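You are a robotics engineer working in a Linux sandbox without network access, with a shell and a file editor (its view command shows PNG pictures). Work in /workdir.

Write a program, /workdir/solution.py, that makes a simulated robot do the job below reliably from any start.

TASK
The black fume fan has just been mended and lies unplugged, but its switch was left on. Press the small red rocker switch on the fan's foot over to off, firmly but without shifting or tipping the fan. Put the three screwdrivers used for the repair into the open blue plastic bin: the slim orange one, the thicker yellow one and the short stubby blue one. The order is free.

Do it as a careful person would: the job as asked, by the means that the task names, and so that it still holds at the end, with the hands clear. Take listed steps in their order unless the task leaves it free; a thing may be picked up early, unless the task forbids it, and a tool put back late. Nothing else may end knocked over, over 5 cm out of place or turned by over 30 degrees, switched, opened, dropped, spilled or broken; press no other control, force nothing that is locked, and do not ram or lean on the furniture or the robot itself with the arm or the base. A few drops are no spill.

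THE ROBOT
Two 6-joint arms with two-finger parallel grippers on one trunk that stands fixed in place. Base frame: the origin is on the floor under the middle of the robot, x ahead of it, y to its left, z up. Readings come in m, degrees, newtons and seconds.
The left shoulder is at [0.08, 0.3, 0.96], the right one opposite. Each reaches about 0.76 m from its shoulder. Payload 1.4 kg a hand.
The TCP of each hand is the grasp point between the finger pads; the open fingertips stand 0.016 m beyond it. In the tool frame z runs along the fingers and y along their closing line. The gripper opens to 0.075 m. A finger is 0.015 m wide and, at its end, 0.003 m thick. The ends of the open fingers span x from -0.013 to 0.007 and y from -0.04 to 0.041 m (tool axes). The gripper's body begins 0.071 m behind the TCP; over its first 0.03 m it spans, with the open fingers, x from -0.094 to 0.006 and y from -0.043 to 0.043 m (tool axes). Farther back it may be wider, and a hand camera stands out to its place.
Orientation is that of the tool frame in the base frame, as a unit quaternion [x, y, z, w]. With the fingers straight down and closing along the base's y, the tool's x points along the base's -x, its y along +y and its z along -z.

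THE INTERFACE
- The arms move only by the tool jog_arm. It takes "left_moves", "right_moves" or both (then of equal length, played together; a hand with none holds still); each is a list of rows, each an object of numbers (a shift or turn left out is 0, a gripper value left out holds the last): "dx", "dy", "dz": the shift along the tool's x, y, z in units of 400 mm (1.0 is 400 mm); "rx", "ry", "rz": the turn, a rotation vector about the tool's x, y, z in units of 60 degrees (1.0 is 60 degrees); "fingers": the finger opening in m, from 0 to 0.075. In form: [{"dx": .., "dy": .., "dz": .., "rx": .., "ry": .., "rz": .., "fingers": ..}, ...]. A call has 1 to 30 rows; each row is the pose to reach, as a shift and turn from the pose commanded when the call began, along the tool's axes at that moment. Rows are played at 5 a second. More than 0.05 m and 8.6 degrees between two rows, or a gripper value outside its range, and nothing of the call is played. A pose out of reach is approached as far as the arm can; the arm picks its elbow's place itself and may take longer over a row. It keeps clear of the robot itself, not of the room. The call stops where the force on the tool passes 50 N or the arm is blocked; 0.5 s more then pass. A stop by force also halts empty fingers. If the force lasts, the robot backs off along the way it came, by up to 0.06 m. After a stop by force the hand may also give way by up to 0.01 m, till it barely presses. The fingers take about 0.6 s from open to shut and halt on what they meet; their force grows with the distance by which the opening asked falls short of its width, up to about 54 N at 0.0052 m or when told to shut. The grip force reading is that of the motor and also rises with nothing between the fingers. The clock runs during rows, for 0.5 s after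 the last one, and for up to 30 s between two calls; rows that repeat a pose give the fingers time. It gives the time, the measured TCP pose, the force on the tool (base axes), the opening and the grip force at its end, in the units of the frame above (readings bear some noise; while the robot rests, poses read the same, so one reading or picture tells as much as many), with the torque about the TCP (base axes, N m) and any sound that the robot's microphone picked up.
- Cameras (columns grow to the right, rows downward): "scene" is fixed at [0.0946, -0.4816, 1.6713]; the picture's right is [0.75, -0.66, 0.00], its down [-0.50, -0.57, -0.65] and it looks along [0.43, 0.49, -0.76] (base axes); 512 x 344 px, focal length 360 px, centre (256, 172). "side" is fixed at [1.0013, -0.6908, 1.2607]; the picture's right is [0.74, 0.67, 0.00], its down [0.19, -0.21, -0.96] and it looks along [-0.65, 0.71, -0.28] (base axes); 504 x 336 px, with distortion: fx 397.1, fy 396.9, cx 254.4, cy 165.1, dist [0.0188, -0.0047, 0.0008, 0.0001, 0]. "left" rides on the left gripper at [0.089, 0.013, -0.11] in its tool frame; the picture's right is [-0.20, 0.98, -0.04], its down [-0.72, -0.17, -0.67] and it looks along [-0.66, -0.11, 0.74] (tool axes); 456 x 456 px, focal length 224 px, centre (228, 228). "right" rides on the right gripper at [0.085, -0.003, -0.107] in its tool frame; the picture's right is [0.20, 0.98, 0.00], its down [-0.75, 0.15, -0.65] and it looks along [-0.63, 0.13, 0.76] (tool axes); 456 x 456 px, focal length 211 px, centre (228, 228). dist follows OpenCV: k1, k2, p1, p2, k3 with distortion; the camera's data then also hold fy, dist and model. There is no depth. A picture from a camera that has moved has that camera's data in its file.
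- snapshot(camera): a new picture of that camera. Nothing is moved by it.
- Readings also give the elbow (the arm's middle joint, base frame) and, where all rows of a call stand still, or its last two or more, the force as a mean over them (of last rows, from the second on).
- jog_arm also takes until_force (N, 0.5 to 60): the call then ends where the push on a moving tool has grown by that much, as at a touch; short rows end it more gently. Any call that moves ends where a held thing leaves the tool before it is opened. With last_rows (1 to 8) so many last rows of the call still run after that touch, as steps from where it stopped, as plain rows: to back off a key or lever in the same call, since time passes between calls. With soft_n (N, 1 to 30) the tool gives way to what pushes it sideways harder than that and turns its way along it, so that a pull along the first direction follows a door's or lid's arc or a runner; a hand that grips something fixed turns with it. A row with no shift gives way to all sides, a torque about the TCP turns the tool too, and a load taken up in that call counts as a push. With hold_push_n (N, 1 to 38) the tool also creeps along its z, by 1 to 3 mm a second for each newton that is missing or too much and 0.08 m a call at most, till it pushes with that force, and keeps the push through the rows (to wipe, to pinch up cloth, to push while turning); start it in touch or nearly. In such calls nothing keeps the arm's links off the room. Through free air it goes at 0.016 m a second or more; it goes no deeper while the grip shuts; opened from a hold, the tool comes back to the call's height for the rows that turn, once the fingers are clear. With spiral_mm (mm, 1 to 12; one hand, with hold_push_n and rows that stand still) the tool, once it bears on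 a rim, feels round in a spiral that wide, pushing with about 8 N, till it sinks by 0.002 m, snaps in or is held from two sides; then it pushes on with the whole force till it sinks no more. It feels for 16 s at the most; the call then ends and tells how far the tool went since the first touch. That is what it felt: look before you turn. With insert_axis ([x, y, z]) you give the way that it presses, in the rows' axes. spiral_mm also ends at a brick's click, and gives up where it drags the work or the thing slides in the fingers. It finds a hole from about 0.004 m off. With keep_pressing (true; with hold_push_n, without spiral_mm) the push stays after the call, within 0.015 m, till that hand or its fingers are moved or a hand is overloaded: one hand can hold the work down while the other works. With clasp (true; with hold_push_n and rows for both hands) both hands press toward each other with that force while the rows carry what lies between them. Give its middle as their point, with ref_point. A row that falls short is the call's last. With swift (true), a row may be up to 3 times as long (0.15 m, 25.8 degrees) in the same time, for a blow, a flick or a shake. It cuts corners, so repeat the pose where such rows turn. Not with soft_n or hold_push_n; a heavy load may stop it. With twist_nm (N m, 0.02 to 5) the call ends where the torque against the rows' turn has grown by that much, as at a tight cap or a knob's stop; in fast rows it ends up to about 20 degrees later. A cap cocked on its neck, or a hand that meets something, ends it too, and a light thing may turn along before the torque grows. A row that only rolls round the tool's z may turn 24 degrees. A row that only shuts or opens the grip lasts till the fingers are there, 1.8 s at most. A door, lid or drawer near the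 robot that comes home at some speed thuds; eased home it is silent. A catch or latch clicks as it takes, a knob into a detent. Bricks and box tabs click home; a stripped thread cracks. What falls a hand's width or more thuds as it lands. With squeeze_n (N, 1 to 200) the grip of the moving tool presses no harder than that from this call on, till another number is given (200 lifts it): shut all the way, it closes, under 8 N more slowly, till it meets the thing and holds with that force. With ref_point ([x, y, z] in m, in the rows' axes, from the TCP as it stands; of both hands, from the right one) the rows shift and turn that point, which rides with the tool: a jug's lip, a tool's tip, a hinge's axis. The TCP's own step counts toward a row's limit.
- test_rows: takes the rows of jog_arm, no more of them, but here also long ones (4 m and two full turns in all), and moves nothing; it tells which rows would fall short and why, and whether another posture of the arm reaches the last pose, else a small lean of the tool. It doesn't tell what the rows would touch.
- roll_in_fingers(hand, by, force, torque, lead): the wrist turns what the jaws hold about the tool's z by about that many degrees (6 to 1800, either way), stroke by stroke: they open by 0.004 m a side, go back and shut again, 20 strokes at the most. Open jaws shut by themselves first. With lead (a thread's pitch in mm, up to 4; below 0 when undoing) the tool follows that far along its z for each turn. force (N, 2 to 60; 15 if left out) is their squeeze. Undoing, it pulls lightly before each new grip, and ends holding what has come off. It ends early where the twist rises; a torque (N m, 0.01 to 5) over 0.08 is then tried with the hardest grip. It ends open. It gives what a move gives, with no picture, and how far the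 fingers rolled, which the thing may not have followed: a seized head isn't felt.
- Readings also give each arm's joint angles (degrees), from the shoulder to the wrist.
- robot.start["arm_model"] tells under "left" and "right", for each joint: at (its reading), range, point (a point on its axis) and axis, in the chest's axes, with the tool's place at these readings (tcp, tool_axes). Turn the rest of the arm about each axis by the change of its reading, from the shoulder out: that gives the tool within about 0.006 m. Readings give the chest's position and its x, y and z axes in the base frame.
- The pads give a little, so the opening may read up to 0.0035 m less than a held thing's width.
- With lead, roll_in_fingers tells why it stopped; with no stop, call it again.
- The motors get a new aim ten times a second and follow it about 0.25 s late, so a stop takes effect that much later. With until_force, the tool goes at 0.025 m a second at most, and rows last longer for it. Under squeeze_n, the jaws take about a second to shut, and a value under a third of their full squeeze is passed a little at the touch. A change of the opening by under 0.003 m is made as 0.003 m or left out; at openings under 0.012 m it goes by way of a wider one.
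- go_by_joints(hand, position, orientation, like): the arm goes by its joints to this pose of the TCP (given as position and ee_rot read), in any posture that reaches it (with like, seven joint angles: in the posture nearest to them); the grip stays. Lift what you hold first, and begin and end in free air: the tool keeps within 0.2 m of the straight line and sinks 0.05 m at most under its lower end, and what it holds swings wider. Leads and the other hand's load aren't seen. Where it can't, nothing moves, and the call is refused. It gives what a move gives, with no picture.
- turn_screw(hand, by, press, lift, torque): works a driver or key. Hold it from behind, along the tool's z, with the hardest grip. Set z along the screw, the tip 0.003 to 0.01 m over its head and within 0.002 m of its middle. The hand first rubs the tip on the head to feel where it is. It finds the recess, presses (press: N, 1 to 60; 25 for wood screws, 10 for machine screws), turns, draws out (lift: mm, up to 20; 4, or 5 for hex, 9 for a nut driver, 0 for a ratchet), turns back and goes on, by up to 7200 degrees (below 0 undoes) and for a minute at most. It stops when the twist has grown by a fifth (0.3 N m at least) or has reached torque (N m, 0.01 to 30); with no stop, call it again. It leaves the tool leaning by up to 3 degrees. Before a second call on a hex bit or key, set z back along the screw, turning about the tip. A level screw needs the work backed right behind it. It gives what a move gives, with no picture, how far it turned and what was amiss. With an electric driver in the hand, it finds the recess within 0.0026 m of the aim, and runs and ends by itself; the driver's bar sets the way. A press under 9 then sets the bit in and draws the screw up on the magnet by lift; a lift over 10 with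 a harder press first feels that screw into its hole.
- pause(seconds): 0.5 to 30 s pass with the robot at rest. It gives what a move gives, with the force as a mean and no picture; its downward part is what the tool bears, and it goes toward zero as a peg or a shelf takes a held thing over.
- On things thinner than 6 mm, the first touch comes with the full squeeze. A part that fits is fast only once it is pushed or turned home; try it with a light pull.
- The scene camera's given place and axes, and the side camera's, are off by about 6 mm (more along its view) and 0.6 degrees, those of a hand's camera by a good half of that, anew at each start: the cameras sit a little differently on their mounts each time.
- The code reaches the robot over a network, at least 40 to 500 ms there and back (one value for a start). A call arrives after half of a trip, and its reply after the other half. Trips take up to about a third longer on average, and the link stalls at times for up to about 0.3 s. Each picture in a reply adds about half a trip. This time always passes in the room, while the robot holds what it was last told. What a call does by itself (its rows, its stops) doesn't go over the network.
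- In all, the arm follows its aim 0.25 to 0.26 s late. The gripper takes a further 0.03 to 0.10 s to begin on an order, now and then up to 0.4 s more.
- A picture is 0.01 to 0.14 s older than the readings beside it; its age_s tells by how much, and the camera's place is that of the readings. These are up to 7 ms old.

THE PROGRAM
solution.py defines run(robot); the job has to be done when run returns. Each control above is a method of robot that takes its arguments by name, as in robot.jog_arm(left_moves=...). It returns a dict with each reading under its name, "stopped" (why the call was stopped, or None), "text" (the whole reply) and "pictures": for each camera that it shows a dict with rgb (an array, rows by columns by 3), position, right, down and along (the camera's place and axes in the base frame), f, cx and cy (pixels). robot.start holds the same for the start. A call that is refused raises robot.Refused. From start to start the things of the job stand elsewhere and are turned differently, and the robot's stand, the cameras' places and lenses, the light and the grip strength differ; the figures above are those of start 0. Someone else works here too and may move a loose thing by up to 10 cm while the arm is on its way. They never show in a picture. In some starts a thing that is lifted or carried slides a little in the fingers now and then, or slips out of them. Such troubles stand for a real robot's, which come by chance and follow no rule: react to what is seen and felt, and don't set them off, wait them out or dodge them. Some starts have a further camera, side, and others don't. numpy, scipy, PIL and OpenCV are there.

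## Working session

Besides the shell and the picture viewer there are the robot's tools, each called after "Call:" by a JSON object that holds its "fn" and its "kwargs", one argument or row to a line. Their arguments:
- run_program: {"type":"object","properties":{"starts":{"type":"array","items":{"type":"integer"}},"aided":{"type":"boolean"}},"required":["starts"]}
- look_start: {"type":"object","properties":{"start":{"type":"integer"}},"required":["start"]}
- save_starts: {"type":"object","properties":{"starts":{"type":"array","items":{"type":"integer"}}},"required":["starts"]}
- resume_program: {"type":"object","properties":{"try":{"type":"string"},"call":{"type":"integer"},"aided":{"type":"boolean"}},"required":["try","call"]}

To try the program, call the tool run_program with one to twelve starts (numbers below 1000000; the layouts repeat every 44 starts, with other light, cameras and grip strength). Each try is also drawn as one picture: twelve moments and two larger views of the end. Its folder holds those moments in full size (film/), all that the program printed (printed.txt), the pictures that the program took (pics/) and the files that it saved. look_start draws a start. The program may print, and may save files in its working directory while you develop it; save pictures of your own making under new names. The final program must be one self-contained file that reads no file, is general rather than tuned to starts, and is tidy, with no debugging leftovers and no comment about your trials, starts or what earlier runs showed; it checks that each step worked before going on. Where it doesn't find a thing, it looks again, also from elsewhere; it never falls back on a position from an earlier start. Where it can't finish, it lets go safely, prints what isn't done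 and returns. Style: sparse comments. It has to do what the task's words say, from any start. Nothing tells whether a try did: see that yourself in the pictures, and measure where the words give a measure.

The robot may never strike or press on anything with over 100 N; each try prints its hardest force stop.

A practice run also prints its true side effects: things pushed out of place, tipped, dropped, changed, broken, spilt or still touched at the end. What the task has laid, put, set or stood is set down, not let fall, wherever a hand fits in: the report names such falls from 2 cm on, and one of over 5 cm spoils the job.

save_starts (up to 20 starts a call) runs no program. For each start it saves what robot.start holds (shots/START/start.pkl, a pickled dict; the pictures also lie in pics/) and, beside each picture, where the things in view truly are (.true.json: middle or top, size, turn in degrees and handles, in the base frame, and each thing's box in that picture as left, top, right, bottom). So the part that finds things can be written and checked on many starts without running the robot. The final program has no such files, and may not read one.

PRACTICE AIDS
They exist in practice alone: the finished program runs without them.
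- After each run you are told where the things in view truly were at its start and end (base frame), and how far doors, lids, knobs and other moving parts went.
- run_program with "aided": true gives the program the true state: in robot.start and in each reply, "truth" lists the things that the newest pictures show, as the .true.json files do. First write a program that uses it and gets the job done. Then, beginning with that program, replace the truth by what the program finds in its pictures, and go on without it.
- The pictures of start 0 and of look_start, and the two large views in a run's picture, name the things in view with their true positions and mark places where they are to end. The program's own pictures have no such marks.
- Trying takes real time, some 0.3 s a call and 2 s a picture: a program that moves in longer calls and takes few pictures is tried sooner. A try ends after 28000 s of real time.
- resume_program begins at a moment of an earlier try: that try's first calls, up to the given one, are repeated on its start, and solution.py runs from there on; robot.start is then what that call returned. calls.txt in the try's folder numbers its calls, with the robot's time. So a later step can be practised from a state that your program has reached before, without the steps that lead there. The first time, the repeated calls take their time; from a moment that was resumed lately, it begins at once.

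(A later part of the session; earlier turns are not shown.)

```bash
cd /workdir && cat src/e_find.py
```

```text
# ---------------------------------------------------------------- finding things

CELL = 0.004
XS, YS = np.arange(0.28, 0.92, CELL), np.arange(-0.62, 0.62, CELL)
BOX_EDGES = np.array([(i, j) for i, j in combinations(range(8), 2) if i ^ j in (1, 2, 4)])


def plane(z):
    return grid(XS, YS, [z]).reshape(len(XS), len(YS), 3)


def agreement(views, colour, points):
    """The share of the views that see this colour at each point."""
    seen = np.array([view.shows(points) for view in views])
    return (seen * [view.sample(view.colours[colour], points) for view in views]).sum(0) / (seen.sum(0) + 0.5)


def peaks(score, count, apart):
    tops = np.argwhere((score == ndimage.maximum_filter(score, int(apart / CELL))) & (score > 0.05))
    return [tuple(top) for top in tops[np.argsort(-score[tuple(tops.T)])[:count]]]


def covering(view, evidence):
    """A function that sums the evidence inside the outline of boxes, as an area at the boxes' distance."""
    rows = np.arange(1, len(evidence), 3, dtype=np.float32)
    sums = np.cumsum(cv2.blur(evidence * (1 - view.hidden), (1, 3))[1::3], 1)

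    def area(boxes):
        u, v = np.moveaxis(np.concatenate([view.project(box.corners())[:, BOX_EDGES] for box in boxes], 1), -1, 0)
        used = np.flatnonzero((rows > v.min()) & (rows < v.max()))
        (u0, u1), (v0, v1) = (a.T.astype(np.float32)[..., None] for a in (u, v))
        share = (rows[used] - v0) / (v1 - v0 + 1e-4)
        column, missed = u0 + np.clip(share, 0, 1) * (u1 - u0), np.float32(1e7) * (np.abs(share - 0.5) > 0.5)
        left, right = (column + missed).min(0), (column - missed).max(0)
        first, last = (ndimage.map_coordinates(sums, [used + 0 * edge, edge + 0.5], order=1, mode="nearest")
                       for edge in (left, np.maximum(left, right)))
        return (last - first).sum(-1) * 3 / view.f ** 2

    return area


def fit_box(views, evidence, seed, shift, yaws, sizes, parts=lambda box: [box]):
    """The upright box whose parts best cover the evidence, and the share of its outline that they fill."""
    views = [view for view in views if unit(seed + 0.06 * UP - view.eye) @ view.axes[:, 2] > 0.55]
    weights = np.array([norm(view.eye - seed) for view in views])
    found = [covering(view, evidence(view) - 0.5) for view in views]

    def box(dx, dy, yaw, *size):
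        return Box(seed + vector(dx, dy, 0), yaw, vector(*size))

    def total(areas, *x):
        boxes = parts(box(*x))
        return sum((weight * area(boxes) for weight, area in zip(weights, areas)), 0 * x[0])

    x, cost = search(lambda *x: -total(found, *x), [(-shift, shift)] * 2 + [yaws] + list(sizes), 150, 12)
    whole = total([covering(view, np.ones(view.hidden.shape)) for view in views], *x[:, None])[0]
    return box(*x), 0.5 - cost / (whole + 1e-4)


def blue_hull(view, near):
    """The filled convex outline of the largest blue patch within a box's outline."""
    hull = np.zeros_like(view.hidden)
    mask = (view.colours["blue"] > 0.5) * view.outline([near.corners()]) * (1 - view.hidden)
    patches = blobs(cv2.morphologyEx(mask, cv2.MORPH_OPEN, disc(1)), 60)
    if patches:
        pixels = np.vstack([patch for patch in patches if len(patch) > 0.2 * len(patches[0])])
        cv2.fillConvexPoly(hull, cv2.convexHull(pixels.astype(np.int32)), 1)
    return hull.astype(float)


def front_marks(views, box):
    """How much of a label is seen on this end from outside, and of a cut-out from inside."""
    marks = [0]
    for view in views:
        outside = unit(view.eye - box.point((0.5, 0, 0.5))) @ level(box.yaw)
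        points = box.point(grid([0.5], np.linspace(-0.3, 0.3, 9), np.linspace(0, 0.2, 4) + (0.25 if outside > 0 else 0.7)))
        if abs(outside) > 0.25:
            marks.extend(1 - view.sample(view.colours["blue"], points)[view.shows(points)])
    return np.mean(marks)


def find_bin(views, height):
    blue = ndimage.gaussian_filter(agreement(views, "blue", plane(height + 0.05)) ** 2, 0.03 / CELL)
    sizes = (0.18, 0.25), (0.12, 0.16), (0.095, 0.14)
    for peak in peaks(blue, 2, 0.2):
        rough, _ = fit_box(views, lambda view: view.colours["blue"], plane(height)[peak], 0.05, rad([-100, 100]), sizes)
        box, filled = fit_box(views, lambda view: blue_hull(view, rough.grown(0.025)), rough.foot, 0.025,
                              rough.yaw + rad([-10, 10]), sizes)
        if filled > 0.75:
            ends = [Box(box.foot, box.yaw + half_turn, box.size) for half_turn in (0, np.pi)]
            for e in ends: e.dbg=[filled]+[front_marks(views, b) for b in ends]  #DEV
            return max(ends, key=lambda end: front_marks(views, end))
    raise Failed("the blue bin is not in sight")


def refit_bin(views, box, shift):
    """The bin's place and heading once more, near the known ones; its size stays."""
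    return fit_box(views, lambda view: blue_hull(view, box.grown(shift)), box.foot, shift,
                   box.yaw + np.array([-6, 6]) * shift, np.c_[box.size, box.size])


def find_fan(views, height):
    """The fan and the middle of its switch."""
    dark = np.min([agreement(views, "dark", plane(height + z)) - agreement(views, "blue", plane(height + z))
                   for z in (0.02, 0.07, 0.12)], 0).clip(0)
    for peak in peaks(ndimage.gaussian_filter(dark ** 2, 0.02 / CELL) * (XS < 0.78)[:, None], 3, 0.2):
        fan, filled = fit_box(views, lambda view: cv2.morphologyEx(view.colours["dark"], cv2.MORPH_CLOSE, disc(1)),
                              plane(height)[peak], 0.04, rad([-60, 60]),
                              ((0.08, 0.105), (0.135, 0.175), (0.13, 0.168)), fan_parts)
        switch = find_switch(views, fan.point((-0.38, -0.32, 0.18)), 0.022)
        if filled > 0.7 and switch is not None:
            return fan, switch
    raise Failed("the fan's switch is not in sight")


def red_patch(view, guess, within):
    """The pixels of the largest red patch near a point."""
    reach = within * view.f / max((guess - view.eye) @ view.axes[:, 2], 0.02)
    near = cv2.circle(np.zeros_like(view.hidden), np.rint(view.project(guess)).astype(int).tolist(), int(reach), 1, -1)
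    redness = (view.rgb[..., 0].astype(float) - view.rgb[..., 1]) * view.colours["red"] * near
    if not view.shows(guess[None])[0] or redness.max() < 25:
        return None
    return blobs(redness > 0.4 * redness.max())[0]


def find_switch(views, guess, within):
    patches = [(view, red_patch(view, guess, within)) for view in views]
    lines = [(view.eye, view.rays(patch.mean(0))) for view, patch in patches if patch is not None]
    if len(lines) < 2:
        return None
    eyes, rays = map(np.array, zip(*lines))
    return least_squares(lambda p: np.r_[np.cross(p - eyes, rays).ravel(), 0.1 * (p - guess)], guess,
                         loss="soft_l1", f_scale=0.002).x


def rocker_tilt(view, fan, switch):
    """The rocker's tilt, above 0 when its end by the grille is up (on); None if it is not seen."""
    patch = red_patch(view, switch, 0.022)
    if patch is None or len(patch) < 30:
        return None

    def shape(pixels):
        spread = np.cov(pixels.T)
        return spread / np.trace(spread)

    def misfit(tilt):
        corners = carried(switch, turn(2, fan.yaw) @ turn(1, -tilt), grid((-0.01, 0.01), (-0.0065, 0.0065), (-0.002, 0.002)))
        return np.abs(shape(np.argwhere(view.outline([corners]))[:, ::-1]) - shape(patch)).sum()

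    return min(rad(np.arange(-30, 31, 2)), key=misfit)


def handle_match(views, driver):
    """How much better the handle's outline holds its colour than the ground around it does, from -1 to 1."""
    kind = driver.kind
    end, step = kind.stations[-1], 0.003 / kind.length
    shares = np.linspace(step, end - step, 8)
    radii = np.interp(shares, kind.stations, kind.girths) * kind.radius
    inner = [(share, side * (r - 0.002)) for share, r in zip(shares, radii) for side in (-1, 0, 1)]
    outer = [(share, side * (r + gap)) for share, r in zip(shares, radii) for side in (-1, 1) for gap in (0.003, 0.008)]
    outer += product((-3 * step, -step, end + step, end + 3 * step), (-0.006, 0.006))
    marks, inside = np.array(inner + outer), np.arange(len(inner + outer)) < len(inner)
    spine = driver.at(marks[:, 0])
    held = seen = 0
    for view in views:
        points = spine + unit(np.cross(driver.axis, driver.handle - view.eye))[..., None, :] * marks[:, 1:]
        shown = view.shows(points)
        held, seen = held + shown * view.sample(view.colours[kind.name], points), seen + shown
    colour = held / np.maximum(seen, 1)
    within, around = (colour[..., part].sum(-1) / np.maximum((seen[..., part] > 0).sum(-1), 0.7 * part.sum())
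                      for part in (inside, ~inside))
    return within - around


def shaft_contrast(views, driver):
    """How clearly a thin straight line runs on from the handle."""
    shares, offsets = np.linspace(0.63, 0.95, 14), np.arange(-0.012, 0.0121, 0.001)
    sideways = offsets[:, None] + np.linspace(-0.008, 0.008, 7)[:, None, None] * ramp(shares, 0.5, 1)
    contrasts = [0]
    for view in views:
        points = driver.at(shares) + sideways[..., None] * unit(np.cross(driver.axis, driver.handle - view.eye))
        if view.shows(points).mean() > 0.7:
            tone = view.sample(view.log, points)
            left, right = tone[:, 5:-5] - tone[:, :-10], tone[:, 5:-5] - tone[:, 10:]
            ridge = np.minimum(norm(left), norm(right)) - 0.5 * norm(left - right)
            contrasts.append(np.median(ridge, -1).max())
    return min(np.mean(contrasts), 0.25)


def fit_driver(views, kind, handle, shift, yaws):
    """The screwdriver that best fits the views near this place of its handle, and how well it does."""
    def driver(dx, dy, yaw, scale):
        length = kind.length * scale
        return Driver(kind, handle + vector(dx, dy, 0) - level(yaw) * np.asarray(length / 4)[..., None], level(yaw), length)

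    x, cost = search(lambda *x: 0.5 * (x[3] - 1) ** 2 - handle_match(views, driver(*x)),
                     [(-shift, shift)] * 2 + [yaws, (0.88, 1.12)], 120, 8)
    return driver(*x), -cost


def fit_held(view, held):
    """Where a screwdriver sits in the fingers by the hand's own picture, and how well that fits."""
    def driver(slide, depth, pivot):
        return Driver(held.kind, held.butt + held.axis * np.asarray(slide)[..., None], held.axis,
                      held.length).carried(vector(0, 0, depth), turn(1, pivot))

    def cost(slide, depth, pivot):
        change = np.abs(slide) / 0.01 + np.abs(depth) / 0.003 + np.abs(pivot) / 0.1
        return 0.01 * change - handle_match([view], driver(slide, depth, pivot).carried(view.tcp, view.tool))

    x, least = search(cost, ((-0.035, 0.035), (-0.005, 0.008), rad([-35, 35])), 200)
    fit_held.dbg = x  #DEV
    return driver(*x), -least


def find_in_bin(views, bench, kind):
    """The screwdriver of this kind that lies in the bin, and how well it fits."""
    def driver(along, across, z, yaw):
        middle = bench.bin.point(vector(along, across, 0)) + vector(0, 0, z)
        return Driver(kind, middle - level(yaw) * kind.length / 2, level(yaw), kind.length)

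    def cost(*x):
        candidate = driver(*x)
        return short(bench.bin_inside(candidate.at([0, 1])).min(-1), -0.005, 0.02) - handle_match(views, candidate)

    x, least = search(cost, ((-0.42, 0.42), (-0.42, 0.42), (0.012, 0.045), (0, 2 * np.pi)), 900)
    return driver(*x), -least


def find_driver(views, bench, kind):
    """The screwdriver of this kind that lies on the bench, or None."""
    views = [view.without(bench.solids()) for view in views]
    points = plane(bench.height + kind.radius)
    colour = agreement(views, kind.name, points)
    spots = ndimage.gaussian_filter(colour, 0.008 / CELL) - ndimage.gaussian_filter(colour, 0.03 / CELL)
    if kind.name == "stubby":
        spots *= ramp(ndimage.gaussian_filter(agreement(views, "blue", points), 0.012 / CELL), 0.03, 0.12)
    found = []
    for peak in peaks(spots * bench.extent, 4, 0.07):
        near = sorted((view for view in views if view.shows(points[peak][None])[0]),
                      key=lambda view: norm(view.eye - points[peak]) / view.f)[:6]
        if len(near) > 1:
            first, _ = fit_driver(near, kind, points[peak], 0.012, (0, 2 * np.pi))
            for yaw in bearing(first.axis) + np.array([0, np.pi]):
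                driver, match = fit_driver(near, kind, first.handle, 0.025, yaw + rad([-25, 25]))
                found.append((match + 1.5 * shaft_contrast(near, driver), driver))
                driver.dbg=(match,found[-1][0]-match)  #DEV
    find_driver.all=sorted(found,key=lambda e:-e[0])  #DEV
    score, driver = max(found, key=lambda entry: entry[0], default=(0, None))
    return driver if score > 0.5 else None


def on_map(image, points):
    cells = np.moveaxis((points[..., :2] - (XS[0], YS[0])) / CELL, -1, 0)
    return ndimage.map_coordinates(image, cells, output=float, order=1)


def map_bench(views, bench):
    """Note the bench's extent, where it is bare, and spheres that stand for other things on it."""
    views = [view.without(bench.solids()) for view in views]
    wood = np.array([agreement(views, "wood", plane(bench.height + z)) for z in (0, 0.02, 0.04)])
    bench.bare = cv2.morphologyEx(np.uint8(wood[0] > 0.7), cv2.MORPH_OPEN, disc(3))
    bench.extent = np.zeros_like(bench.bare)
    for patch in blobs(bench.bare)[:1]:
        cv2.fillConvexPoly(bench.extent, cv2.convexHull(patch.astype(np.int32)), 1)
    sheets = cv2.dilate(cv2.erode(np.uint8(wood[0] < 0.3), disc(17)), disc(28))
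    spots = plane(bench.height)[::4, ::4][((wood.max(0) < 0.15) & (bench.extent > sheets))[::4, ::4]]
    spots = spots[(bench.bin.distance(spots) > 0.12) & (bench.fan.distance(spots) > 0.015)]
    bench.clutter = np.vstack([spots + 0.015 * UP, spots + 0.042 * UP])


def find_knobs(views, bench):
    """The middles of the small things in the bin, in its frame."""
    step = 0.002
    xs, ys = (np.arange(-half, half, step) for half in bench.bin.size[:2] / 2 - BIN_WALL - 0.008)
    local = grid(xs, ys, [BIN_FLOOR + 0.01]).reshape(len(xs), len(ys), 3)
    points = carried(*bench.bin.frame, local)
    odd = seen = 0
    for view in views:
        shown = view.shows(points) & (bench.bin_sight(view.eye, points) > 0.002)
        tone = view.sample(view.log, points)
        contrast = norm(tone - ndimage.median_filter(tone, (21, 21, 1), mode="mirror"))
        odd += shown * np.maximum(1 - view.sample(view.colours["blue"], points), ramp(contrast, 0.2, 0.5))
        seen += shown
    score = ndimage.gaussian_filter(odd / np.maximum(seen, 1), 0.006 / step)
    find_knobs.dbg = score  #DEV
    return local[(score > 0.25) & (score == ndimage.maximum_filter(score, 15))]
```

```bash
cd /workdir && cat src/f_plan.py
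```

```text
# ---------------------------------------------------------------- planning

FINGER = np.array([(x, thick, z) for z, far, thick, count in ((0.016, -0.001, 0.003, 2), (0.0, -0.016, 0.006, 2),
                                                               (-0.02, -0.035, 0.011, 3), (-0.04, -0.055, 0.019, 3))
                   for x in np.linspace(0.007, far, count)])
PLATE = np.vstack([grid((-0.094, -0.06, -0.027, 0.006), (-0.045, 0.045), (-0.066, -0.085)),
                   grid((-0.094, 0.006), [0], [-0.07])])
HOVER = 0.06


def finger_spheres(p, R, opening):
    finger = FINGER + (0, opening / 2, 0)
    return carried(p, R, np.vstack([finger, finger * (1, -1, 1)])), np.zeros(2 * len(finger))


def body_spheres(arm, q):
    """The gripper's body, the camera on its stalk and the arm's links."""
    elbow, wrist, p, R = arm.real.chain(q)
    motor = grid([-0.044], [0], (-0.11, -0.135, -0.166))
    stalk = np.linspace((0.015, 0, -0.11), arm.eye, 4)
    links = [wrist + share * (elbow - wrist) for share in (0, 0.2, 0.4, 0.6, 0.8, 1)]
    return joined([(carried(p, R, PLATE), np.zeros(len(PLATE))), (carried(p, R, motor), [0.034, 0.034, 0.04]),
                   (carried(p, R, stalk), [0.009, 0.009, 0.009, 0.013]), (np.stack(links, -2), [0.04] * 6)])


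def arm_room(bench, arm, q, opening, lying=None, in_bin=False):
    """The least gap between the arm and what it must not touch."""
    body = body_spheres(arm, q)
    whole = joined([body, finger_spheres(*arm.real.pose(q), opening)])
    room = np.minimum(bench.room(whole, in_bin), (body[0][..., 2] - body[1]).min(-1) - bench.height)
    return room if lying is None else np.minimum(room, sphere_gap(whole, lying) + 0.005)


def short(value, wanted, scale):
    """The cost of a value that falls short of what is wanted."""
    return (np.maximum(wanted - value, 0) / scale) ** 2


def reach_cost(slack):
    return short(slack, 0.012, 0.012) + short(slack, 0.003, 0.0005)


def room_cost(room):
    return short(room, 0.022, 0.008) + short(room, 0.008, 0.001)


def jaw_width(kind):
    return 2 * kind.radius + 0.026


@dataclass
class Grasp:
    arm: object
    share: float
    pivot: float
    roll: float
    twist: float

    RANGES = (0.05, 0.97), rad([-35, 62]), rad([-35, 35]), rad([-45, 225])

    def pose(self, bench, driver):
        """The TCP pose with the lower fingertip on the bench."""
        R = tool_frame(bearing(driver.axis) + self.twist, self.pivot, self.roll)
        p = driver.butt + driver.axis * np.asarray(self.share * driver.length)[..., None] - 0.002 * R[..., 0]
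        lowest = finger_spheres(p, R, 2 * driver.kind.radius)[0][..., 2].min(-1)
        return p + R[..., 2] * ((bench.height - lowest) / R[..., 2, 2])[..., None], R

    def hover(self, bench, driver):
        p, R = self.pose(bench, driver)
        return p + HOVER * unit(UP - R[..., 2]), R

    def cost(self, bench, driver):
        kind, arm = driver.kind, self.arm
        q, slack = arm.real.solve(*self.pose(bench, driver))
        above, slack_above = arm.real.solve_leaning(*self.hover(bench, driver))
        room = arm_room(bench, arm, np.stack([q, above]), jaw_width(kind), bench.others(kind, driver.handle.reshape(-1, 3).mean(0))).min(0)
        off_grip = short(self.share, kind.grip[0], 0.03) + np.minimum(short(kind.grip[1], self.share, 0.04), 10)
        return (reach_cost(np.minimum(slack, slack_above)) + room_cost(room) + off_grip + (self.pivot / rad(35)) ** 2
                + (self.roll / rad(11)) ** 2 + (np.tan(self.twist) / rad(14)) ** 2)


def laying_pose(held, middle, yaw, dip, roll):
    """The TCP pose that gives a held screwdriver this middle and direction."""
    up = unit(held.axis * held.axis[..., 2:] - UP)
    R = turn(2, yaw) @ turn(1, dip) @ turn(0, roll) @ np.stack([held.axis, np.cross(up, held.axis), up], -2)
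    return middle - np.einsum("...ij,...j->...i", R, held.at([0.5])[..., 0, :]), R


def lowered(held, p, R, floor, heap=None):
    """The same pose at the height where the screwdriver or a finger meets the floor or what lies on it."""
    centres, radii = joined([held.carried(p, R).spheres(), finger_spheres(p, R, 2 * held.kind.radius + 0.006)])
    rise = (floor + radii - centres[..., 2]).max(-1)
    if heap is not None:
        overlap = (radii[:, None] + heap[1]) ** 2 - ((centres[..., None, :2] - heap[0][:, :2]) ** 2).sum(-1)
        tops = np.where(overlap > 0, heap[0][:, 2] + np.sqrt(np.abs(overlap)), 0).max(-1, initial=0)
        rise = np.maximum(rise, (tops - centres[..., 2]).max(-1))
    return p + UP * rise[..., None], R


def release_width(kind):
    return 2 * kind.radius + 0.01


@dataclass
class Berth:
    """A place in the bin."""
    arm: object
    along: float
    across: float
    yaw: float
    dip: float
    roll: float

    RANGES = (-1, 1), (-1, 1), rad([-135, 225]), rad([-25, 15]), rad([-40, 40])

    def pose(self, bench, held):
        extent = np.abs(level(self.yaw)[..., :2]) * (held.length / 2 - held.kind.radius) + held.kind.radius
        play = np.maximum(bench.bin.size[:2] / 2 - BIN_WALL - extent, 0) / bench.bin.size[:2]
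        middle = bench.bin.point(vector(self.along * play[..., 0], self.across * play[..., 1], 0))
        p, R = laying_pose(held, middle, bench.bin.yaw + self.yaw, self.dip, self.roll)
        centres, radii = joined(bench.content())
        return lowered(held, p, R, bench.height + BIN_FLOOR, (centres - 0.005 * UP, radii + 0.005))

    def cost(self, bench, held):
        arm, kind = self.arm, held.kind
        p, R = self.pose(bench, held)
        laid = held.carried(p, R)
        centres, radii = laid.spheres()
        inside = (bench.bin_inside(centres) - radii).min(-1)
        q, slack = arm.real.solve(p, R)
        above, slack_above = arm.real.solve_leaning(np.stack([p + 0.05 * UP, p + 0.14 * UP]), np.stack([R] * 2))
        room = arm_room(bench, arm, np.stack([q, above[0]]), release_width(kind), in_bin=True).min(0)
        room = np.minimum(room, sphere_gap(body_spheres(arm, q), joined(bench.content())))
        fall = laid.handle[..., 2] - kind.radius - bench.height - BIN_FLOOR
        to_knobs = norm(centres[..., None, :2] - bench.content()[0][0][:, :2]).min(-1, initial=1) - KNOB_RADIUS - radii
        on_knobs = (ramp(to_knobs, 0.006, -0.008) * (radii / 0.008) ** 2).sum(-1)
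        aside = np.abs(bench.bin.local(laid.handle)[..., 1]) / 0.045
        return (reach_cost(np.minimum(slack, slack_above.min(0))) + room_cost(room) + room_cost(inside + 0.009)
                + (fall / 0.012) ** 2 + on_knobs + (2 - len(bench.stowed)) * np.maximum(1 - aside, 0)
                + (self.roll / rad(40)) ** 2 + (self.dip / rad(25)) ** 2)


@dataclass
class Spot:
    """A place on the bench at which a screwdriver is taken anew."""
    arm: object
    x: float
    y: float
    yaw: float
    roll: float

    RANGES = (0.38, 0.68), (-0.25, 0.15), rad([-180, 200]), rad([-35, 35])

    def pose(self, bench, held):
        return lowered(held, *laying_pose(held, vector(self.x, self.y, 0), self.yaw, rad(2), self.roll), bench.height)

    def cost(self, bench, held, next_grasp):
        arm, kind = self.arm, held.kind
        p, R = self.pose(bench, held)
        laid = held.carried(p, R)
        spheres, others = laid.spheres(), bench.others(kind, p.mean(0))
        q, slack = arm.real.solve_leaning(np.stack([p, p + HOVER * UP]), np.stack([R] * 2))
        room = arm_room(bench, arm, q, jaw_width(kind), others).min(0)
        bare, edge = (on_map(CELL * ndimage.distance_transform_edt(area), spheres[0]) - spheres[1]
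                      for area in (bench.bare, bench.extent))
        free = np.min([bare.min(-1), sphere_gap(spheres, others), bench.room(spheres)], 0)
        return (reach_cost(slack.min(0)) + room_cost(room - 0.01) + room_cost(free - 0.01) + (self.roll / rad(11)) ** 2
                + short(edge[..., :6].min(-1), 0.06, 0.012) + next_grasp.cost(bench, laid))


def plan_berth(bench, arm, held, seed=None):
    x, cost = search(lambda *x: Berth(arm, *x).cost(bench, held), Berth.RANGES, 1200, seed=seed)
    return Berth(arm, *x), cost


def plan_spot(bench, arm, held, next_grasp):
    x, cost = search(lambda *x: Spot(arm, *x).cost(bench, held, next_grasp), Spot.RANGES)
    return Spot(arm, *x), cost


def plan_grasp(bench, arm, driver):
    """The best grasp by this arm, whatever follows it."""
    x, cost = search(lambda *x: Grasp(arm, *x).cost(bench, driver), Grasp.RANGES)
    return Grasp(arm, *x), cost


def adjust_grasp(bench, grasp, driver):
    """The nearest good grasp once the screwdriver's place is better known."""
    planned = np.array([grasp.share, grasp.pivot, grasp.roll, grasp.twist])
    leeway = np.r_[0.03, rad([8, 8, 8])]

    def cost(*x):
        return Grasp(grasp.arm, *x).cost(bench, driver) + 4 * (((vector(*x) - planned) / leeway) ** 2).sum(-1)

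    x, least = search(cost, np.c_[planned - leeway, planned + leeway], 150)
    return Grasp(grasp.arm, *x), least


def plan_stowing(bench, arm, driver, in_place=True):
    """The grasp that serves best to lay a screwdriver into the bin: where it lies, or if it could lie anywhere."""
    def cost(*x):
        grasp = Grasp(arm, *x[:4])
        held = driver.relative(*grasp.pose(bench, driver))
        taking = grasp.cost(bench, driver) if in_place else (grasp.pivot / rad(35)) ** 2
        return taking + Berth(arm, *x[4:]).cost(bench, held)

    rolls, plans = rad([-18, 18]) if in_place else (0, 0), []
    for twist, yaw in product((0, np.pi), rad([0, 180] + [-90, 90] * (driver.kind.length < bench.bin.size[1]).item())):
        ranges = [driver.kind.grip, rad([-25, 45]), rolls, (twist, twist), *Berth.RANGES]
        ranges[6] = yaw + rad([-45, 45])
        plans.append(search(cost, ranges, 250, 10))
    x, least = min(plans, key=itemgetter(1))
    return Grasp(arm, *x[:4]), least, x[4:]


def pressing_pose(point, R):
    return point - R @ (0.003, 0, 0.016), R


def plan_press(bench, arm):
    """The turn of the hand for the switch: leant away from the grille, with the camera looking along it."""
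    def frame(heading, pitch, lean):
        return tool_frame(bench.fan.yaw + heading, pitch, -np.sign(heading) * lean)

    def cost(heading, pitch, lean):
        q, slack = arm.real.solve(*pressing_pose(bench.switch + 0.008 * level(bench.fan.yaw), frame(heading, pitch, lean)))
        body = body_spheres(arm, q)
        room = np.minimum(bench.room(body), sphere_gap(body, bench.others(None, bench.switch)))
        return (reach_cost(slack - 0.008) + room_cost(room) + (heading > 0) + (pitch / rad(15)) ** 2
                + (np.cos(heading) / rad(8)) ** 2 + ((lean - rad(35)) / rad(8)) ** 2)

    x, least = search(cost, rad([(-110, 110), (-15, 25), (30, 55)]))
    return frame(*x), least


def plan_look(bench, arm, side):
    """A posture from which the hand camera sees the bin's floor, looking to the left (1) or the right (-1)."""
    points = bench.bin.point(grid((-0.42, 0, 0.42), (-0.4, 0.4), [0.1]))
    fingertip = (0.016 * UP - arm.eye) @ arm.lens

    def posture(dx, dy, z, heading, pitch, lean):
        outward = bearing(bench.bin.foot - arm.real.base)
        return arm.real.solve(bench.bin.foot + vector(dx, dy, z), tool_frame(outward + side * heading, pitch, -side * lean))

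    def cost(*x):
        q, slack = posture(*x)
        eye, axes = arm.camera_pose(q)
        seen = (points - eye[:, None]) @ axes
        u, v = np.moveaxis(seen[..., :2] / np.maximum(seen[..., 2:], 0.01), -1, 0)
        hand = (fingertip[1] + 0.8 * np.abs(u * fingertip[2] - fingertip[0])) / fingertip[2]
        unseen = ramp(np.max([np.abs(u) - 0.95, -v - 0.95, v - hand], 0), -0.1, 0.4)
        unseen += ramp(bench.bin_sight(eye[:, None], points), 0.01, -0.04)
        return 20 * unseen.mean(-1) + reach_cost(slack - 0.005) + room_cost(arm_room(bench, arm, q, 0) - 0.025)

    ranges = (-0.2, 0.1), (-0.2, 0.2), (0.16, 0.3), rad([20, 115]), rad([-35, 25]), rad([-10, 45])
    return posture(*search(cost, ranges, 300)[0])[0]


def plan_way(bench, arm, goal, opening):
    """Joint waypoints to a goal, over what stands between, by raising the arm at the shoulder."""
    raises = grid(*[rad([0, 4, 8, 13, 19, 26, 34, 44])] * 2)[:, :, None] * np.eye(6)[1]
    ways = np.stack([arm.goal + 0 * raises[:, 0], arm.goal - raises[:, 0], goal - raises[:, 1], goal + 0 * raises[:, 0]], 1)
    q = np.concatenate([np.linspace(ways[:, k], ways[:, k + 1], count, axis=1) for k, count in enumerate((10, 30, 10))], 1)
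    p, R = arm.real.pose(q)
    low = joined([finger_spheres(p, R, opening)] + ([arm.held.carried(p, R).spheres()] if arm.held else []))
    room = np.min([arm_room(bench, arm, q, opening, bench.others(None, p[0, 0])), bench.room(low),
                   (low[0][..., 2] - low[1]).min(-1) - bench.height - 0.01], 0)
    cost = short(room, 0.04, 0.01).mean(1) + short(room.min(1), 0.03, 0.005) + 2 * raises.sum((1, 2))
    cost += short(q[..., 1].min(1), rad(-35), rad(5))
    best = cost.argmin()
    if room[best].min() < min(room[best, 0], room[best, -1], 0.012) - 0.008:
        raise Failed("there is no clear way for the arm")
    return ways[best, 1:]
```

```bash
cd /workdir && cat src/g_robot.py src/h_job.py; cat dev_tail.py build.py
```

```text
# ---------------------------------------------------------------- the robot

class Arm:
    """Goal is the posture wanted; aim is the one commanded, which also makes up for the arm's sag."""

    def __init__(self, name, start):
        self.name, self.side = name, 1 if name == "left" else -1
        self.ideal = self.real = Kinematics(start["arm_model"][name], np.array(start["chest position"]))
        self.read(start)
        self.aim = self.goal = self.joints
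        self.held = None

    def read(self, reply):
        self.pose = np.array(reply[f"{self.name}_position"]), Rot.from_quat(reply[f"{self.name}_ee_rot"]).as_matrix()
        self.joints = self.ideal.solve(*self.pose)[0]
        self.opening = reply[f"{self.name}_grip_width"]
        self.force = np.array(reply.get(f"{self.name}_mean force", reply[f"{self.name}_ft_force"]))

    def mount_camera(self, view):
        p, R = self.pose
        self.eye, self.lens = (view.eye - p) @ R, R.T @ view.axes

    def camera_pose(self, joints):
        p, R = self.real.pose(joints)
        return p + R @ self.eye, R @ self.lens

    def posture(self, x, y, z, heading, pitch, lean=0):
        """Joint angles for a pose that is given for the left arm and mirrored for the right."""
        frame = tool_frame(*rad([self.side * heading, pitch, self.side * lean]))
        return self.ideal.solve(np.array([x, self.side * y, z]), frame)[0]

    def line(self, p, R):
        """Joint waypoints along a straight line to a pose."""
        p0, R0 = self.real.pose(self.goal)
        shares = np.linspace(0, 1, 9)[1:, None]
        frames = R0 @ Rot.from_rotvec(shares * Rot.from_matrix(R0.T @ R).as_rotvec()).as_matrix()
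        q, slack = self.real.solve_leaning(p0 + shares * (p - p0), frames)
        if slack.min() < -0.006:
            raise Failed("the arm does not reach that far")
        return q

    @property
    def lag(self):
        """How far the TCP is from its goal."""
        return self.real.pose(self.joints)[0] - self.real.pose(self.goal)[0]


class Robot:
    def __init__(self, api):
        self.api = api
        self.left, self.right = self.arms = [Arm(name, api.start) for name in ("left", "right")]
        self.fixed = [name for name in api.start["pictures"] if name not in ("left", "right")]
        for arm in self.arms:
            arm.mount_camera(View(api.start["pictures"][arm.name]))

    def look(self, camera):
        view = View(self.api.snapshot(camera=camera)["pictures"][camera])
        for arm in sorted(self.arms, key=lambda arm: arm.name != camera):
            if arm.name == camera:
                view.ride(arm, arm.joints, arm.opening)
            else:
                view.hide(joined([body_spheres(arm, arm.joints), finger_spheres(*arm.real.pose(arm.joints), arm.opening)]))
        return view

    def send(self, aims, fingers):
        """One jog_arm call that takes the arms through these postures."""
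        moves = {}
        for arm, q in aims.items():
            (p0, R0), (p, R) = arm.ideal.pose(arm.aim), arm.ideal.pose(q)
            steps = np.c_[(p - p0) @ R0 / 0.4, Rot.from_matrix(R0.T @ R).as_rotvec(degrees=True) / 60]
            if fingers is not None:
                steps = np.c_[steps, np.broadcast_to(fingers, len(q))]
            moves[f"{arm.name}_moves"] = [dict(zip(("dx", "dy", "dz", "rx", "ry", "rz", "fingers"), row))
                                          for row in steps.tolist()]
        reply = self.api.jog_arm(**moves)
        cut_short = reply["stopped"] or any("out of reach" in key for key in reply)
        for arm in self.arms:
            arm.read(reply)
            if arm in aims:
                arm.aim, arm.goal = (arm.joints, arm.joints) if cut_short else (aims[arm][-1], arm.goal)
            if arm.opening < 0.0015:
                arm.held = None
        return reply, cut_short

    def move(self, ways, fingers=None, step=0.035):
        """Take each arm through its joint waypoints, by about this step a row, and let it come to rest."""
        paths = {}
        for arm, way in ways.items():
            corners = np.vstack([arm.goal, way]) + (arm.aim - arm.goal)
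            q = np.concatenate(np.linspace(corners[:-1], corners[1:], 25, axis=1))
            p, R = arm.ideal.pose(q)
            turns = Rot.from_matrix(R[:-1].transpose(0, 2, 1) @ R[1:]).magnitude()
            paths[arm] = q, np.r_[0, np.cumsum(np.maximum(norm(np.diff(p, axis=0)) / step, turns / rad(7)) + 1e-9)]
        count = int(np.ceil(max(rows[-1] for _, rows in paths.values())))
        shares = np.r_[np.arange(1, count + 1) / count, 1, 1]
        for part in np.array_split(shares, -(-len(shares) // 30)):
            reply, cut_short = self.send({arm: np.array([np.interp(part * rows[-1], rows, joint) for joint in q.T]).T
                                          for arm, (q, rows) in paths.items()}, fingers)
            if cut_short:
                break
        for arm, way in ways.items():
            arm.goal = np.atleast_2d(way)[-1]
        if cut_short:
            missed = max(norm(arm.lag) for arm in ways)
            for arm in ways:
                arm.goal = arm.aim
            if reply["stopped"] or missed > 0.015:
                raise Failed(f"the arm stopped short ({reply['stopped'] or 'out of reach'})")
        return reply

    def slide(self, arm, p, R, fingers=None, step=0.015):
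        return self.move({arm: arm.line(p, R)}, fingers, step)

    def settle(self, arm, within=0.002):
        """In free air, shift the aim till the arm stands at its goal."""
        for _ in range(2):
            if within < norm(arm.lag) < 0.025:
                sag = np.clip(arm.aim - arm.joints, -0.06, 0.06)
                self.send({arm: np.array([arm.goal + sag] * 2)}, None)

    def grip(self, arm, *openings):
        self.send({arm: np.array([arm.aim] * 3 * len(openings))}, np.repeat(openings, 3))


# ---------------------------------------------------------------- the job

PARK = 0.27, 0.36, 1.09, 0, 24
AHEAD = 0.40, 0.28, 1.12, -10, 29
MIDDLE = 0.36, 0.08, 1.12, -10, 29
FORWARD = 0.45, 0.0, 1.11, -20, 37, -14
ACROSS = 0.46, 0.16, 1.11, -100, 10, 33
TOO_COSTLY = 60


class Job:
    def __init__(self, api):
        self.robot = Robot(api)
        self.bench = None

    # -- getting about and looking

    def look(self, camera):
        view = self.robot.look(camera)
        view.classify(self.bench.height)
        return view

    def look_from(self, arm, posture):
        self.travel(arm, posture, None if arm.held else 0)
        return self.look(arm.name)

    def travel(self, arm, goal, fingers=None):
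        """Move one arm through free air, with the other one parked."""
        for other in self.robot.arms:
            if other is not arm:
                self.park(other)
        self.robot.move({arm: plan_way(self.bench, arm, goal, max(arm.opening, fingers or 0))}, fingers)

    def hover(self, arm, p, R, fingers=None):
        self.travel(arm, arm.real.solve_leaning(p, R)[0], fingers)
        self.robot.settle(arm)

    def park(self, arm):
        goal = arm.posture(*PARK)
        if norm(arm.goal - goal) > 0.05:
            self.robot.move({arm: plan_way(self.bench, arm, goal, arm.opening) if self.bench else goal})

    def survey(self):
        robot, views = self.robot, []
        left, right = robot.arms
        for k, stop in enumerate(({left: PARK, right: PARK}, {left: MIDDLE, right: AHEAD}, {left: FORWARD}, {left: ACROSS},
                                  {left: AHEAD, right: MIDDLE}, {right: FORWARD}, {right: ACROSS})):
            robot.move({arm: arm.posture(*pose) for arm, pose in stop.items()}, fingers=0)
            views += [robot.look(camera) for camera in [arm.name for arm in stop] + (robot.fixed if k == 0 else [])]
        for arm in robot.arms:
            centre_camera(arm, [view for view in views if view.arm is arm])
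        height, _ = bench_height(calibrate(robot.arms, views))
        for view in views:
            view.classify(height)
        bench = Bench(height, find_bin(views, height), *find_fan(views, height))
        map_bench(views, bench)
        self.bench = bench
        self.note_drivers(views)

    def note_drivers(self, views):
        """Find the screwdrivers that should be on the bench; gives the kinds that are not seen."""
        bench = self.bench
        away = list(bench.stowed) + [arm.held.kind for arm in self.robot.arms if arm.held]
        found = {kind: find_driver(views, bench, kind) for kind in KINDS if kind not in away}
        bench.lying.clear()
        for driver in filter(None, found.values()):
            bench.note(driver)
        dev('seen', {k.name: d and ((d.handle[:2] * 1e3).round(), np.array(d.dbg) * 100) for k, d in found.items()})  #DEV
        return [kind for kind, driver in found.items() if driver is None]

    def look_round(self):
        """After a surprise, look from one place after another till everything is found again."""
        bench, (left, right) = self.bench, self.robot.arms
        views = []
        for arm in (right, left):
            for pose in (ACROSS, FORWARD, MIDDLE, AHEAD):
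                views.append(self.look_from(arm, arm.posture(*pose)))
            if arm is right:
                views += [self.look(camera) for camera in self.robot.fixed + [left.name]]
            missing = self.note_drivers(views)
            if not missing:
                return
        views = self.look_into_bin()
        for kind in missing:
            driver, match = find_in_bin(views, bench, kind)
            dev('  in bin?', kind.name, round(match, 2))  #DEV
            if match > 0.5:
                bench.stowed[kind] = driver.relative(*bench.bin.frame)

    def look_into_bin(self):
        bench, arm = self.bench, self.robot.right
        views = [self.look_from(arm, plan_look(bench, arm, side)) for side in (1, -1)]
        box, filled = refit_bin(views, bench.bin, 0.025)
        dev('bin', (box.foot - bench.bin.foot)[:2] * 1e3, dg(box.yaw - bench.bin.yaw), round(filled, 2))  #DEV
        bench.bin = box
        if bench.knobs is None:
            bench.knobs = find_knobs(views, bench)
            dev('knobs', len(bench.knobs))  #DEV
        return views

    # -- the switch

    def switch_off(self):
        robot, bench = self.robot, self.bench
        (R, cost), arm = min(((plan_press(bench, arm), arm) for arm in robot.arms), key=lambda plan: plan[0][1])
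        inward, along = level(bench.fan.yaw), level(bearing(R[:, 0]))
        dev('press', arm.name, round(cost, 1), dg(np.arccos(-R[2, 2])))  #DEV
        near = 0.025 * UP - 0.012 * inward
        self.hover(arm, *pressing_pose(bench.switch + 0.06 * UP - 0.05 * inward - 0.04 * along, R), 0)
        views = [self.look(arm.name)]
        switch = find_switch(views * 2, bench.switch, 0.03)
        if switch is None:
            raise Failed("the switch is not where it was")
        watch = pressing_pose(switch + near - 0.005 * along, R)
        robot.slide(arm, *watch)
        robot.settle(arm)
        views.append(self.look(arm.name))
        switch = find_switch(views, switch, 0.025)
        dev('  switch', (switch - bench.switch) * 1e3, round((switch[2] - bench.height) * 1e3, 1), 'tilt', dg(rocker_tilt(views[-1], bench.fan, switch)))  #DEV
        for offset, give in ((0.007, 0.011), (0.01, 0.014), (0.004, 0.014), (0.007, 0.022)):
            clicked = self.press(arm, switch + offset * inward, R, give)
            robot.slide(arm, *watch)
            view = self.look(arm.name)
            tilt = rocker_tilt(view, bench.fan, switch)
            dev('  clicked', clicked, dg(tilt))  #DEV
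            if clicked:
                break
        robot.slide(arm, *pressing_pose(switch + 0.06 * UP - 0.05 * inward, R))

    def press(self, arm, point, R, give):
        """Press straight down on a point till it clicks or the arm has given way by this much."""
        robot = self.robot
        robot.slide(arm, *pressing_pose(point + 0.012 * UP, R))
        robot.settle(arm, 0.001)
        aim = point.copy()
        for _ in range(12):
            reply = robot.slide(arm, *pressing_pose(aim, R), step=0.005)
            dev('   ', (aim + arm.lag - point) * 1e3, round(arm.lag[2] * 1e3, 1), arm.force)  #DEV
            if "click" in str(reply.get("heard")) or arm.lag[2] > give:
                break
            aim[:2] = point[:2] - np.clip(0.7 * arm.lag[:2], -0.004, 0.004)
            aim[2] -= 0.003
        robot.slide(arm, *pressing_pose(point + 0.012 * UP, R))
        return "click" in str(reply.get("heard"))

    # -- the screwdrivers

    def touch_down(self, arm, p, R):
        """Lower the hand till it bears lightly; gives the height at which it does, above the one expected."""
        self.robot.slide(arm, p + 0.018 * UP, R)
        self.robot.settle(arm, 0.0015)
        for depth in (0.004, 0.009, 0.014, 0.019):
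            self.robot.slide(arm, p - depth * UP, R, step=0.006)
            dev('  touch', depth, arm.lag * 1e3, arm.force)  #DEV
            if arm.lag[2] > 0.006:
                break
        return arm.lag[2] - depth

    def pick(self, grasp, kind):
        robot, bench, arm = self.robot, self.bench, grasp.arm
        driver = bench.lying[kind]
        self.hover(arm, *grasp.hover(bench, driver), jaw_width(kind))
        view = self.look(arm.name).without(bench.solids())
        seen, match = fit_driver([view], kind, vector(*driver.handle[:2], bench.height + 0.9 * kind.radius), 0.025,
                                 bearing(driver.axis) + rad([-25, 25]))
        grasp, cost = adjust_grasp(bench, grasp, seen)
        dev('  close', round(match, 2), (seen.handle - driver.handle)[:2] * 1e3, dg(wrap(bearing(seen.axis) - bearing(driver.axis))), round(seen.length * 1e3), round(cost, 1))  #DEV
        if match < 0.45 or cost > TOO_COSTLY:
            raise Failed(f"the {kind.name} screwdriver is not where it was")
        bench.note(seen)
        robot.slide(arm, *grasp.hover(bench, seen))
        p, R = grasp.pose(bench, seen)
        rise = self.touch_down(arm, p, R)
        self.look(arm.name)  #DEV
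        if rise < 0.014:
            bench.height += rise
            robot.slide(arm, p + (rise - 0.004) * UP, R)
            width = 2 * kind.radius * np.interp(grasp.share, kind.stations, kind.girths)
            robot.grip(arm, width + 0.002, width + 0.008, 0)  # centre the handle first, or a finger climbs it as it rolls
            arm.held = bench.lying.pop(kind).relative(p, R)
        dev('  grip', round(arm.opening * 1e3, 1), 'rise', round(rise * 1e3, 1), arm.lag * 1e3)  #DEV
        robot.slide(arm, *grasp.hover(bench, seen))
        self.check_hold(arm)

    def check_hold(self, arm):
        if not arm.held:
            raise Failed("the screwdriver is not in the hand")
        view = self.look(arm.name)
        held, match = fit_held(view, arm.held)
        dev('  hold', round(arm.opening * 1e3, 1), round(match, 2), fit_held.dbg * (1e3, 1e3, 57.3))  #DEV
        return view

    def lay(self, arm, p, R, above, opening, clear):
        robot, laid = self.robot, arm.held.carried(p, R)
        robot.slide(arm, p + 0.02 * UP, R)
        robot.settle(arm)
        robot.slide(arm, p + clear * UP, R, step=0.006)
        dev('  down', arm.lag * 1e3, arm.force, round(arm.opening * 1e3, 1))  #DEV
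        self.look(arm.name)  #DEV
        if arm.lag[2] < 0.016:
            robot.grip(arm, opening)
            arm.held = None
        robot.slide(arm, p + above * UP, R)
        if arm.held:
            raise Failed("something is in the way")
        self.look(arm.name)
        return laid

    def lay_on_bench(self, arm, next_grasp):
        bench, kind = self.bench, arm.held.kind
        spot, cost = plan_spot(bench, arm, arm.held, next_grasp)
        dev(f'  spot {cost:.1f} {spot.x:.2f} {spot.y:.2f} {dg(spot.yaw, spot.roll)}')  #DEV
        p, R = spot.pose(bench, arm.held)
        self.hover(arm, p + HOVER * UP, R)
        self.check_hold(arm)
        laid = self.lay(arm, p, R, HOVER, jaw_width(kind), 0)
        bench.note(Driver(kind, vector(*laid.butt[:2], bench.height + kind.radius), level(bearing(laid.axis)), laid.length))

    def lay_in_bin(self, arm, seed):
        bench, kind = self.bench, arm.held.kind
        berth, cost = plan_berth(bench, arm, arm.held, seed)
        dev(f'  berth {cost:.1f} {berth.along:.1f} {berth.across:.1f} {dg(berth.yaw, berth.dip, berth.roll)}')  #DEV
        p, R = berth.pose(bench, arm.held)
        self.hover(arm, p + 0.14 * UP, R)
        box, filled = refit_bin([self.check_hold(arm)], bench.bin, 0.025)
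        dev('  bin', (box.foot - bench.bin.foot)[:2] * 1e3, dg(box.yaw - bench.bin.yaw), round(filled, 2))  #DEV
        bench.stowed[kind] = self.lay(arm, p, R, 0.14, release_width(kind), 0).relative(*bench.bin.frame)

    def stow(self, kind):
        bench, right = self.bench, self.robot.right
        relays = 0
        for _ in range(6):
            try:
                arm = next((arm for arm in self.robot.arms if arm.held), None)
                if arm is None:
                    if kind not in bench.lying:
                        raise Failed(f"the {kind.name} screwdriver is not in sight")
                    driver = bench.lying[kind]
                    grasp, cost, seed = plan_stowing(bench, right, driver)
                    ideal, least, _ = plan_stowing(bench, right, driver, in_place=False)
                    direct = cost < least + 2 + 5 * relays
                    dev(kind.name, f'direct {cost:.1f} {grasp.share:.2f} {dg(grasp.pivot, grasp.roll, grasp.twist)} ideal {least:.1f} {dg(ideal.pivot, ideal.twist)}')  #DEV
                    if not direct:
                        grasp, cost = min((plan_grasp(bench, arm, driver) for arm in self.robot.arms), key=itemgetter(1))
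                        dev(f'  relay {grasp.arm.name} {cost:.1f} {grasp.share:.2f} {dg(grasp.pivot, grasp.roll, grasp.twist)}')  #DEV
                    self.pick(grasp, kind)
                    arm = grasp.arm
                if direct:
                    self.lay_in_bin(arm, seed)
                else:
                    self.lay_on_bench(arm, ideal)
                    relays += 1
            except Failed as reason:
                dev('FAILED', reason)  #DEV
                self.look_round()
            if kind in bench.stowed:
                return
        raise Failed(f"the {kind.name} screwdriver is not in the bin")


def run(robot):
    job = Job(robot)
    job.survey()
    job.look_into_bin()
    for kind in KINDS:
        job.stow(kind)
    job.look_into_bin()
    job.switch_off()
    for arm in job.robot.arms:
        job.park(arm)


import pickle as _pk, sys as _sys, traceback as _tb
np.set_printoptions(precision=1, suppress=True, linewidth=200)
_TXT, _LOOKS, _S = [], [], {}
dg = lambda *a: tuple(int(round(float(np.degrees(x)))) for x in a)
def dev(*a): _TXT.append(f"[{_S.get('n',0)}] " + ' '.join(map(str, a)))
def _plain(o):
    if isinstance(o, (Bench, Box, Driver, Arm, Kinematics)): return ('@', type(o).__name__, _plain(vars(o)))
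    if isinstance(o, View): return ('@', 'View', _plain({k: v for k, v in vars(o).items() if k not in ('log', 'tint', 'colours')}))
    if isinstance(o, Kind): return '@' + o.name
    if isinstance(o, dict): return {_plain(k): _plain(v) for k, v in o.items()}
    if isinstance(o, list): return [_plain(v) for v in o]
    return o
class _Api:
    def __init__(s, r): s.r = r; s.start = r.start; s.Refused = r.Refused
    def __getattr__(s, k):
        def f(**kw):
            _S['n'] = _S.get('n', 0) + 1
            o = _S['last'] = getattr(s.r, k)(**kw)
            for x in o:
                if (x in ('stopped', 'heard') and o[x]) or 'reach' in x: dev('    !!', x, o[x])
            return o
        return f
_look = Robot.look
def _look2(self, camera):
    v = _look(self, camera); v.name = camera
    tag = '/'.join(f.name for f in _tb.extract_stack()[:-1] if f.name in vars(Job) and f.name != 'look')
    job = _S.get('job')
    _LOOKS.append(dict(tag=tag, n=_S['n'], view=v if 'survey' in tag else _plain(v), bench=_plain(job.bench), truth=_S['last'].get('truth')))
    return v
Robot.look = _look2
_init = Job.__init__
def _init2(self, api): _S['job'] = self; _init(self, api)
Job.__init__ = _init2
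_run = run
def run(robot):
    try: _run(_Api(robot))
    except Exception: dev(_tb.format_exc()); print(_tb.format_exc()[-600:])
    finally:
        open('dev.txt', 'w').write('\n'.join(_TXT) + '\n')
        _pk.dump(_plain(_LOOKS), open('looks.pkl', 'wb'))
import glob,sys
s=''.join(open(f).read() for f in sorted(glob.glob('/workdir/src/*.py')))
if 'final' in sys.argv: s=''.join(l for l in s.splitlines(True) if '#DEV' not in l)
else: s+=open('/workdir/dev_tail.py').read()
compile(s,'solution.py','exec'); open('/workdir/solution.py','w').write(s); print(len(s.splitlines()),'lines')
```

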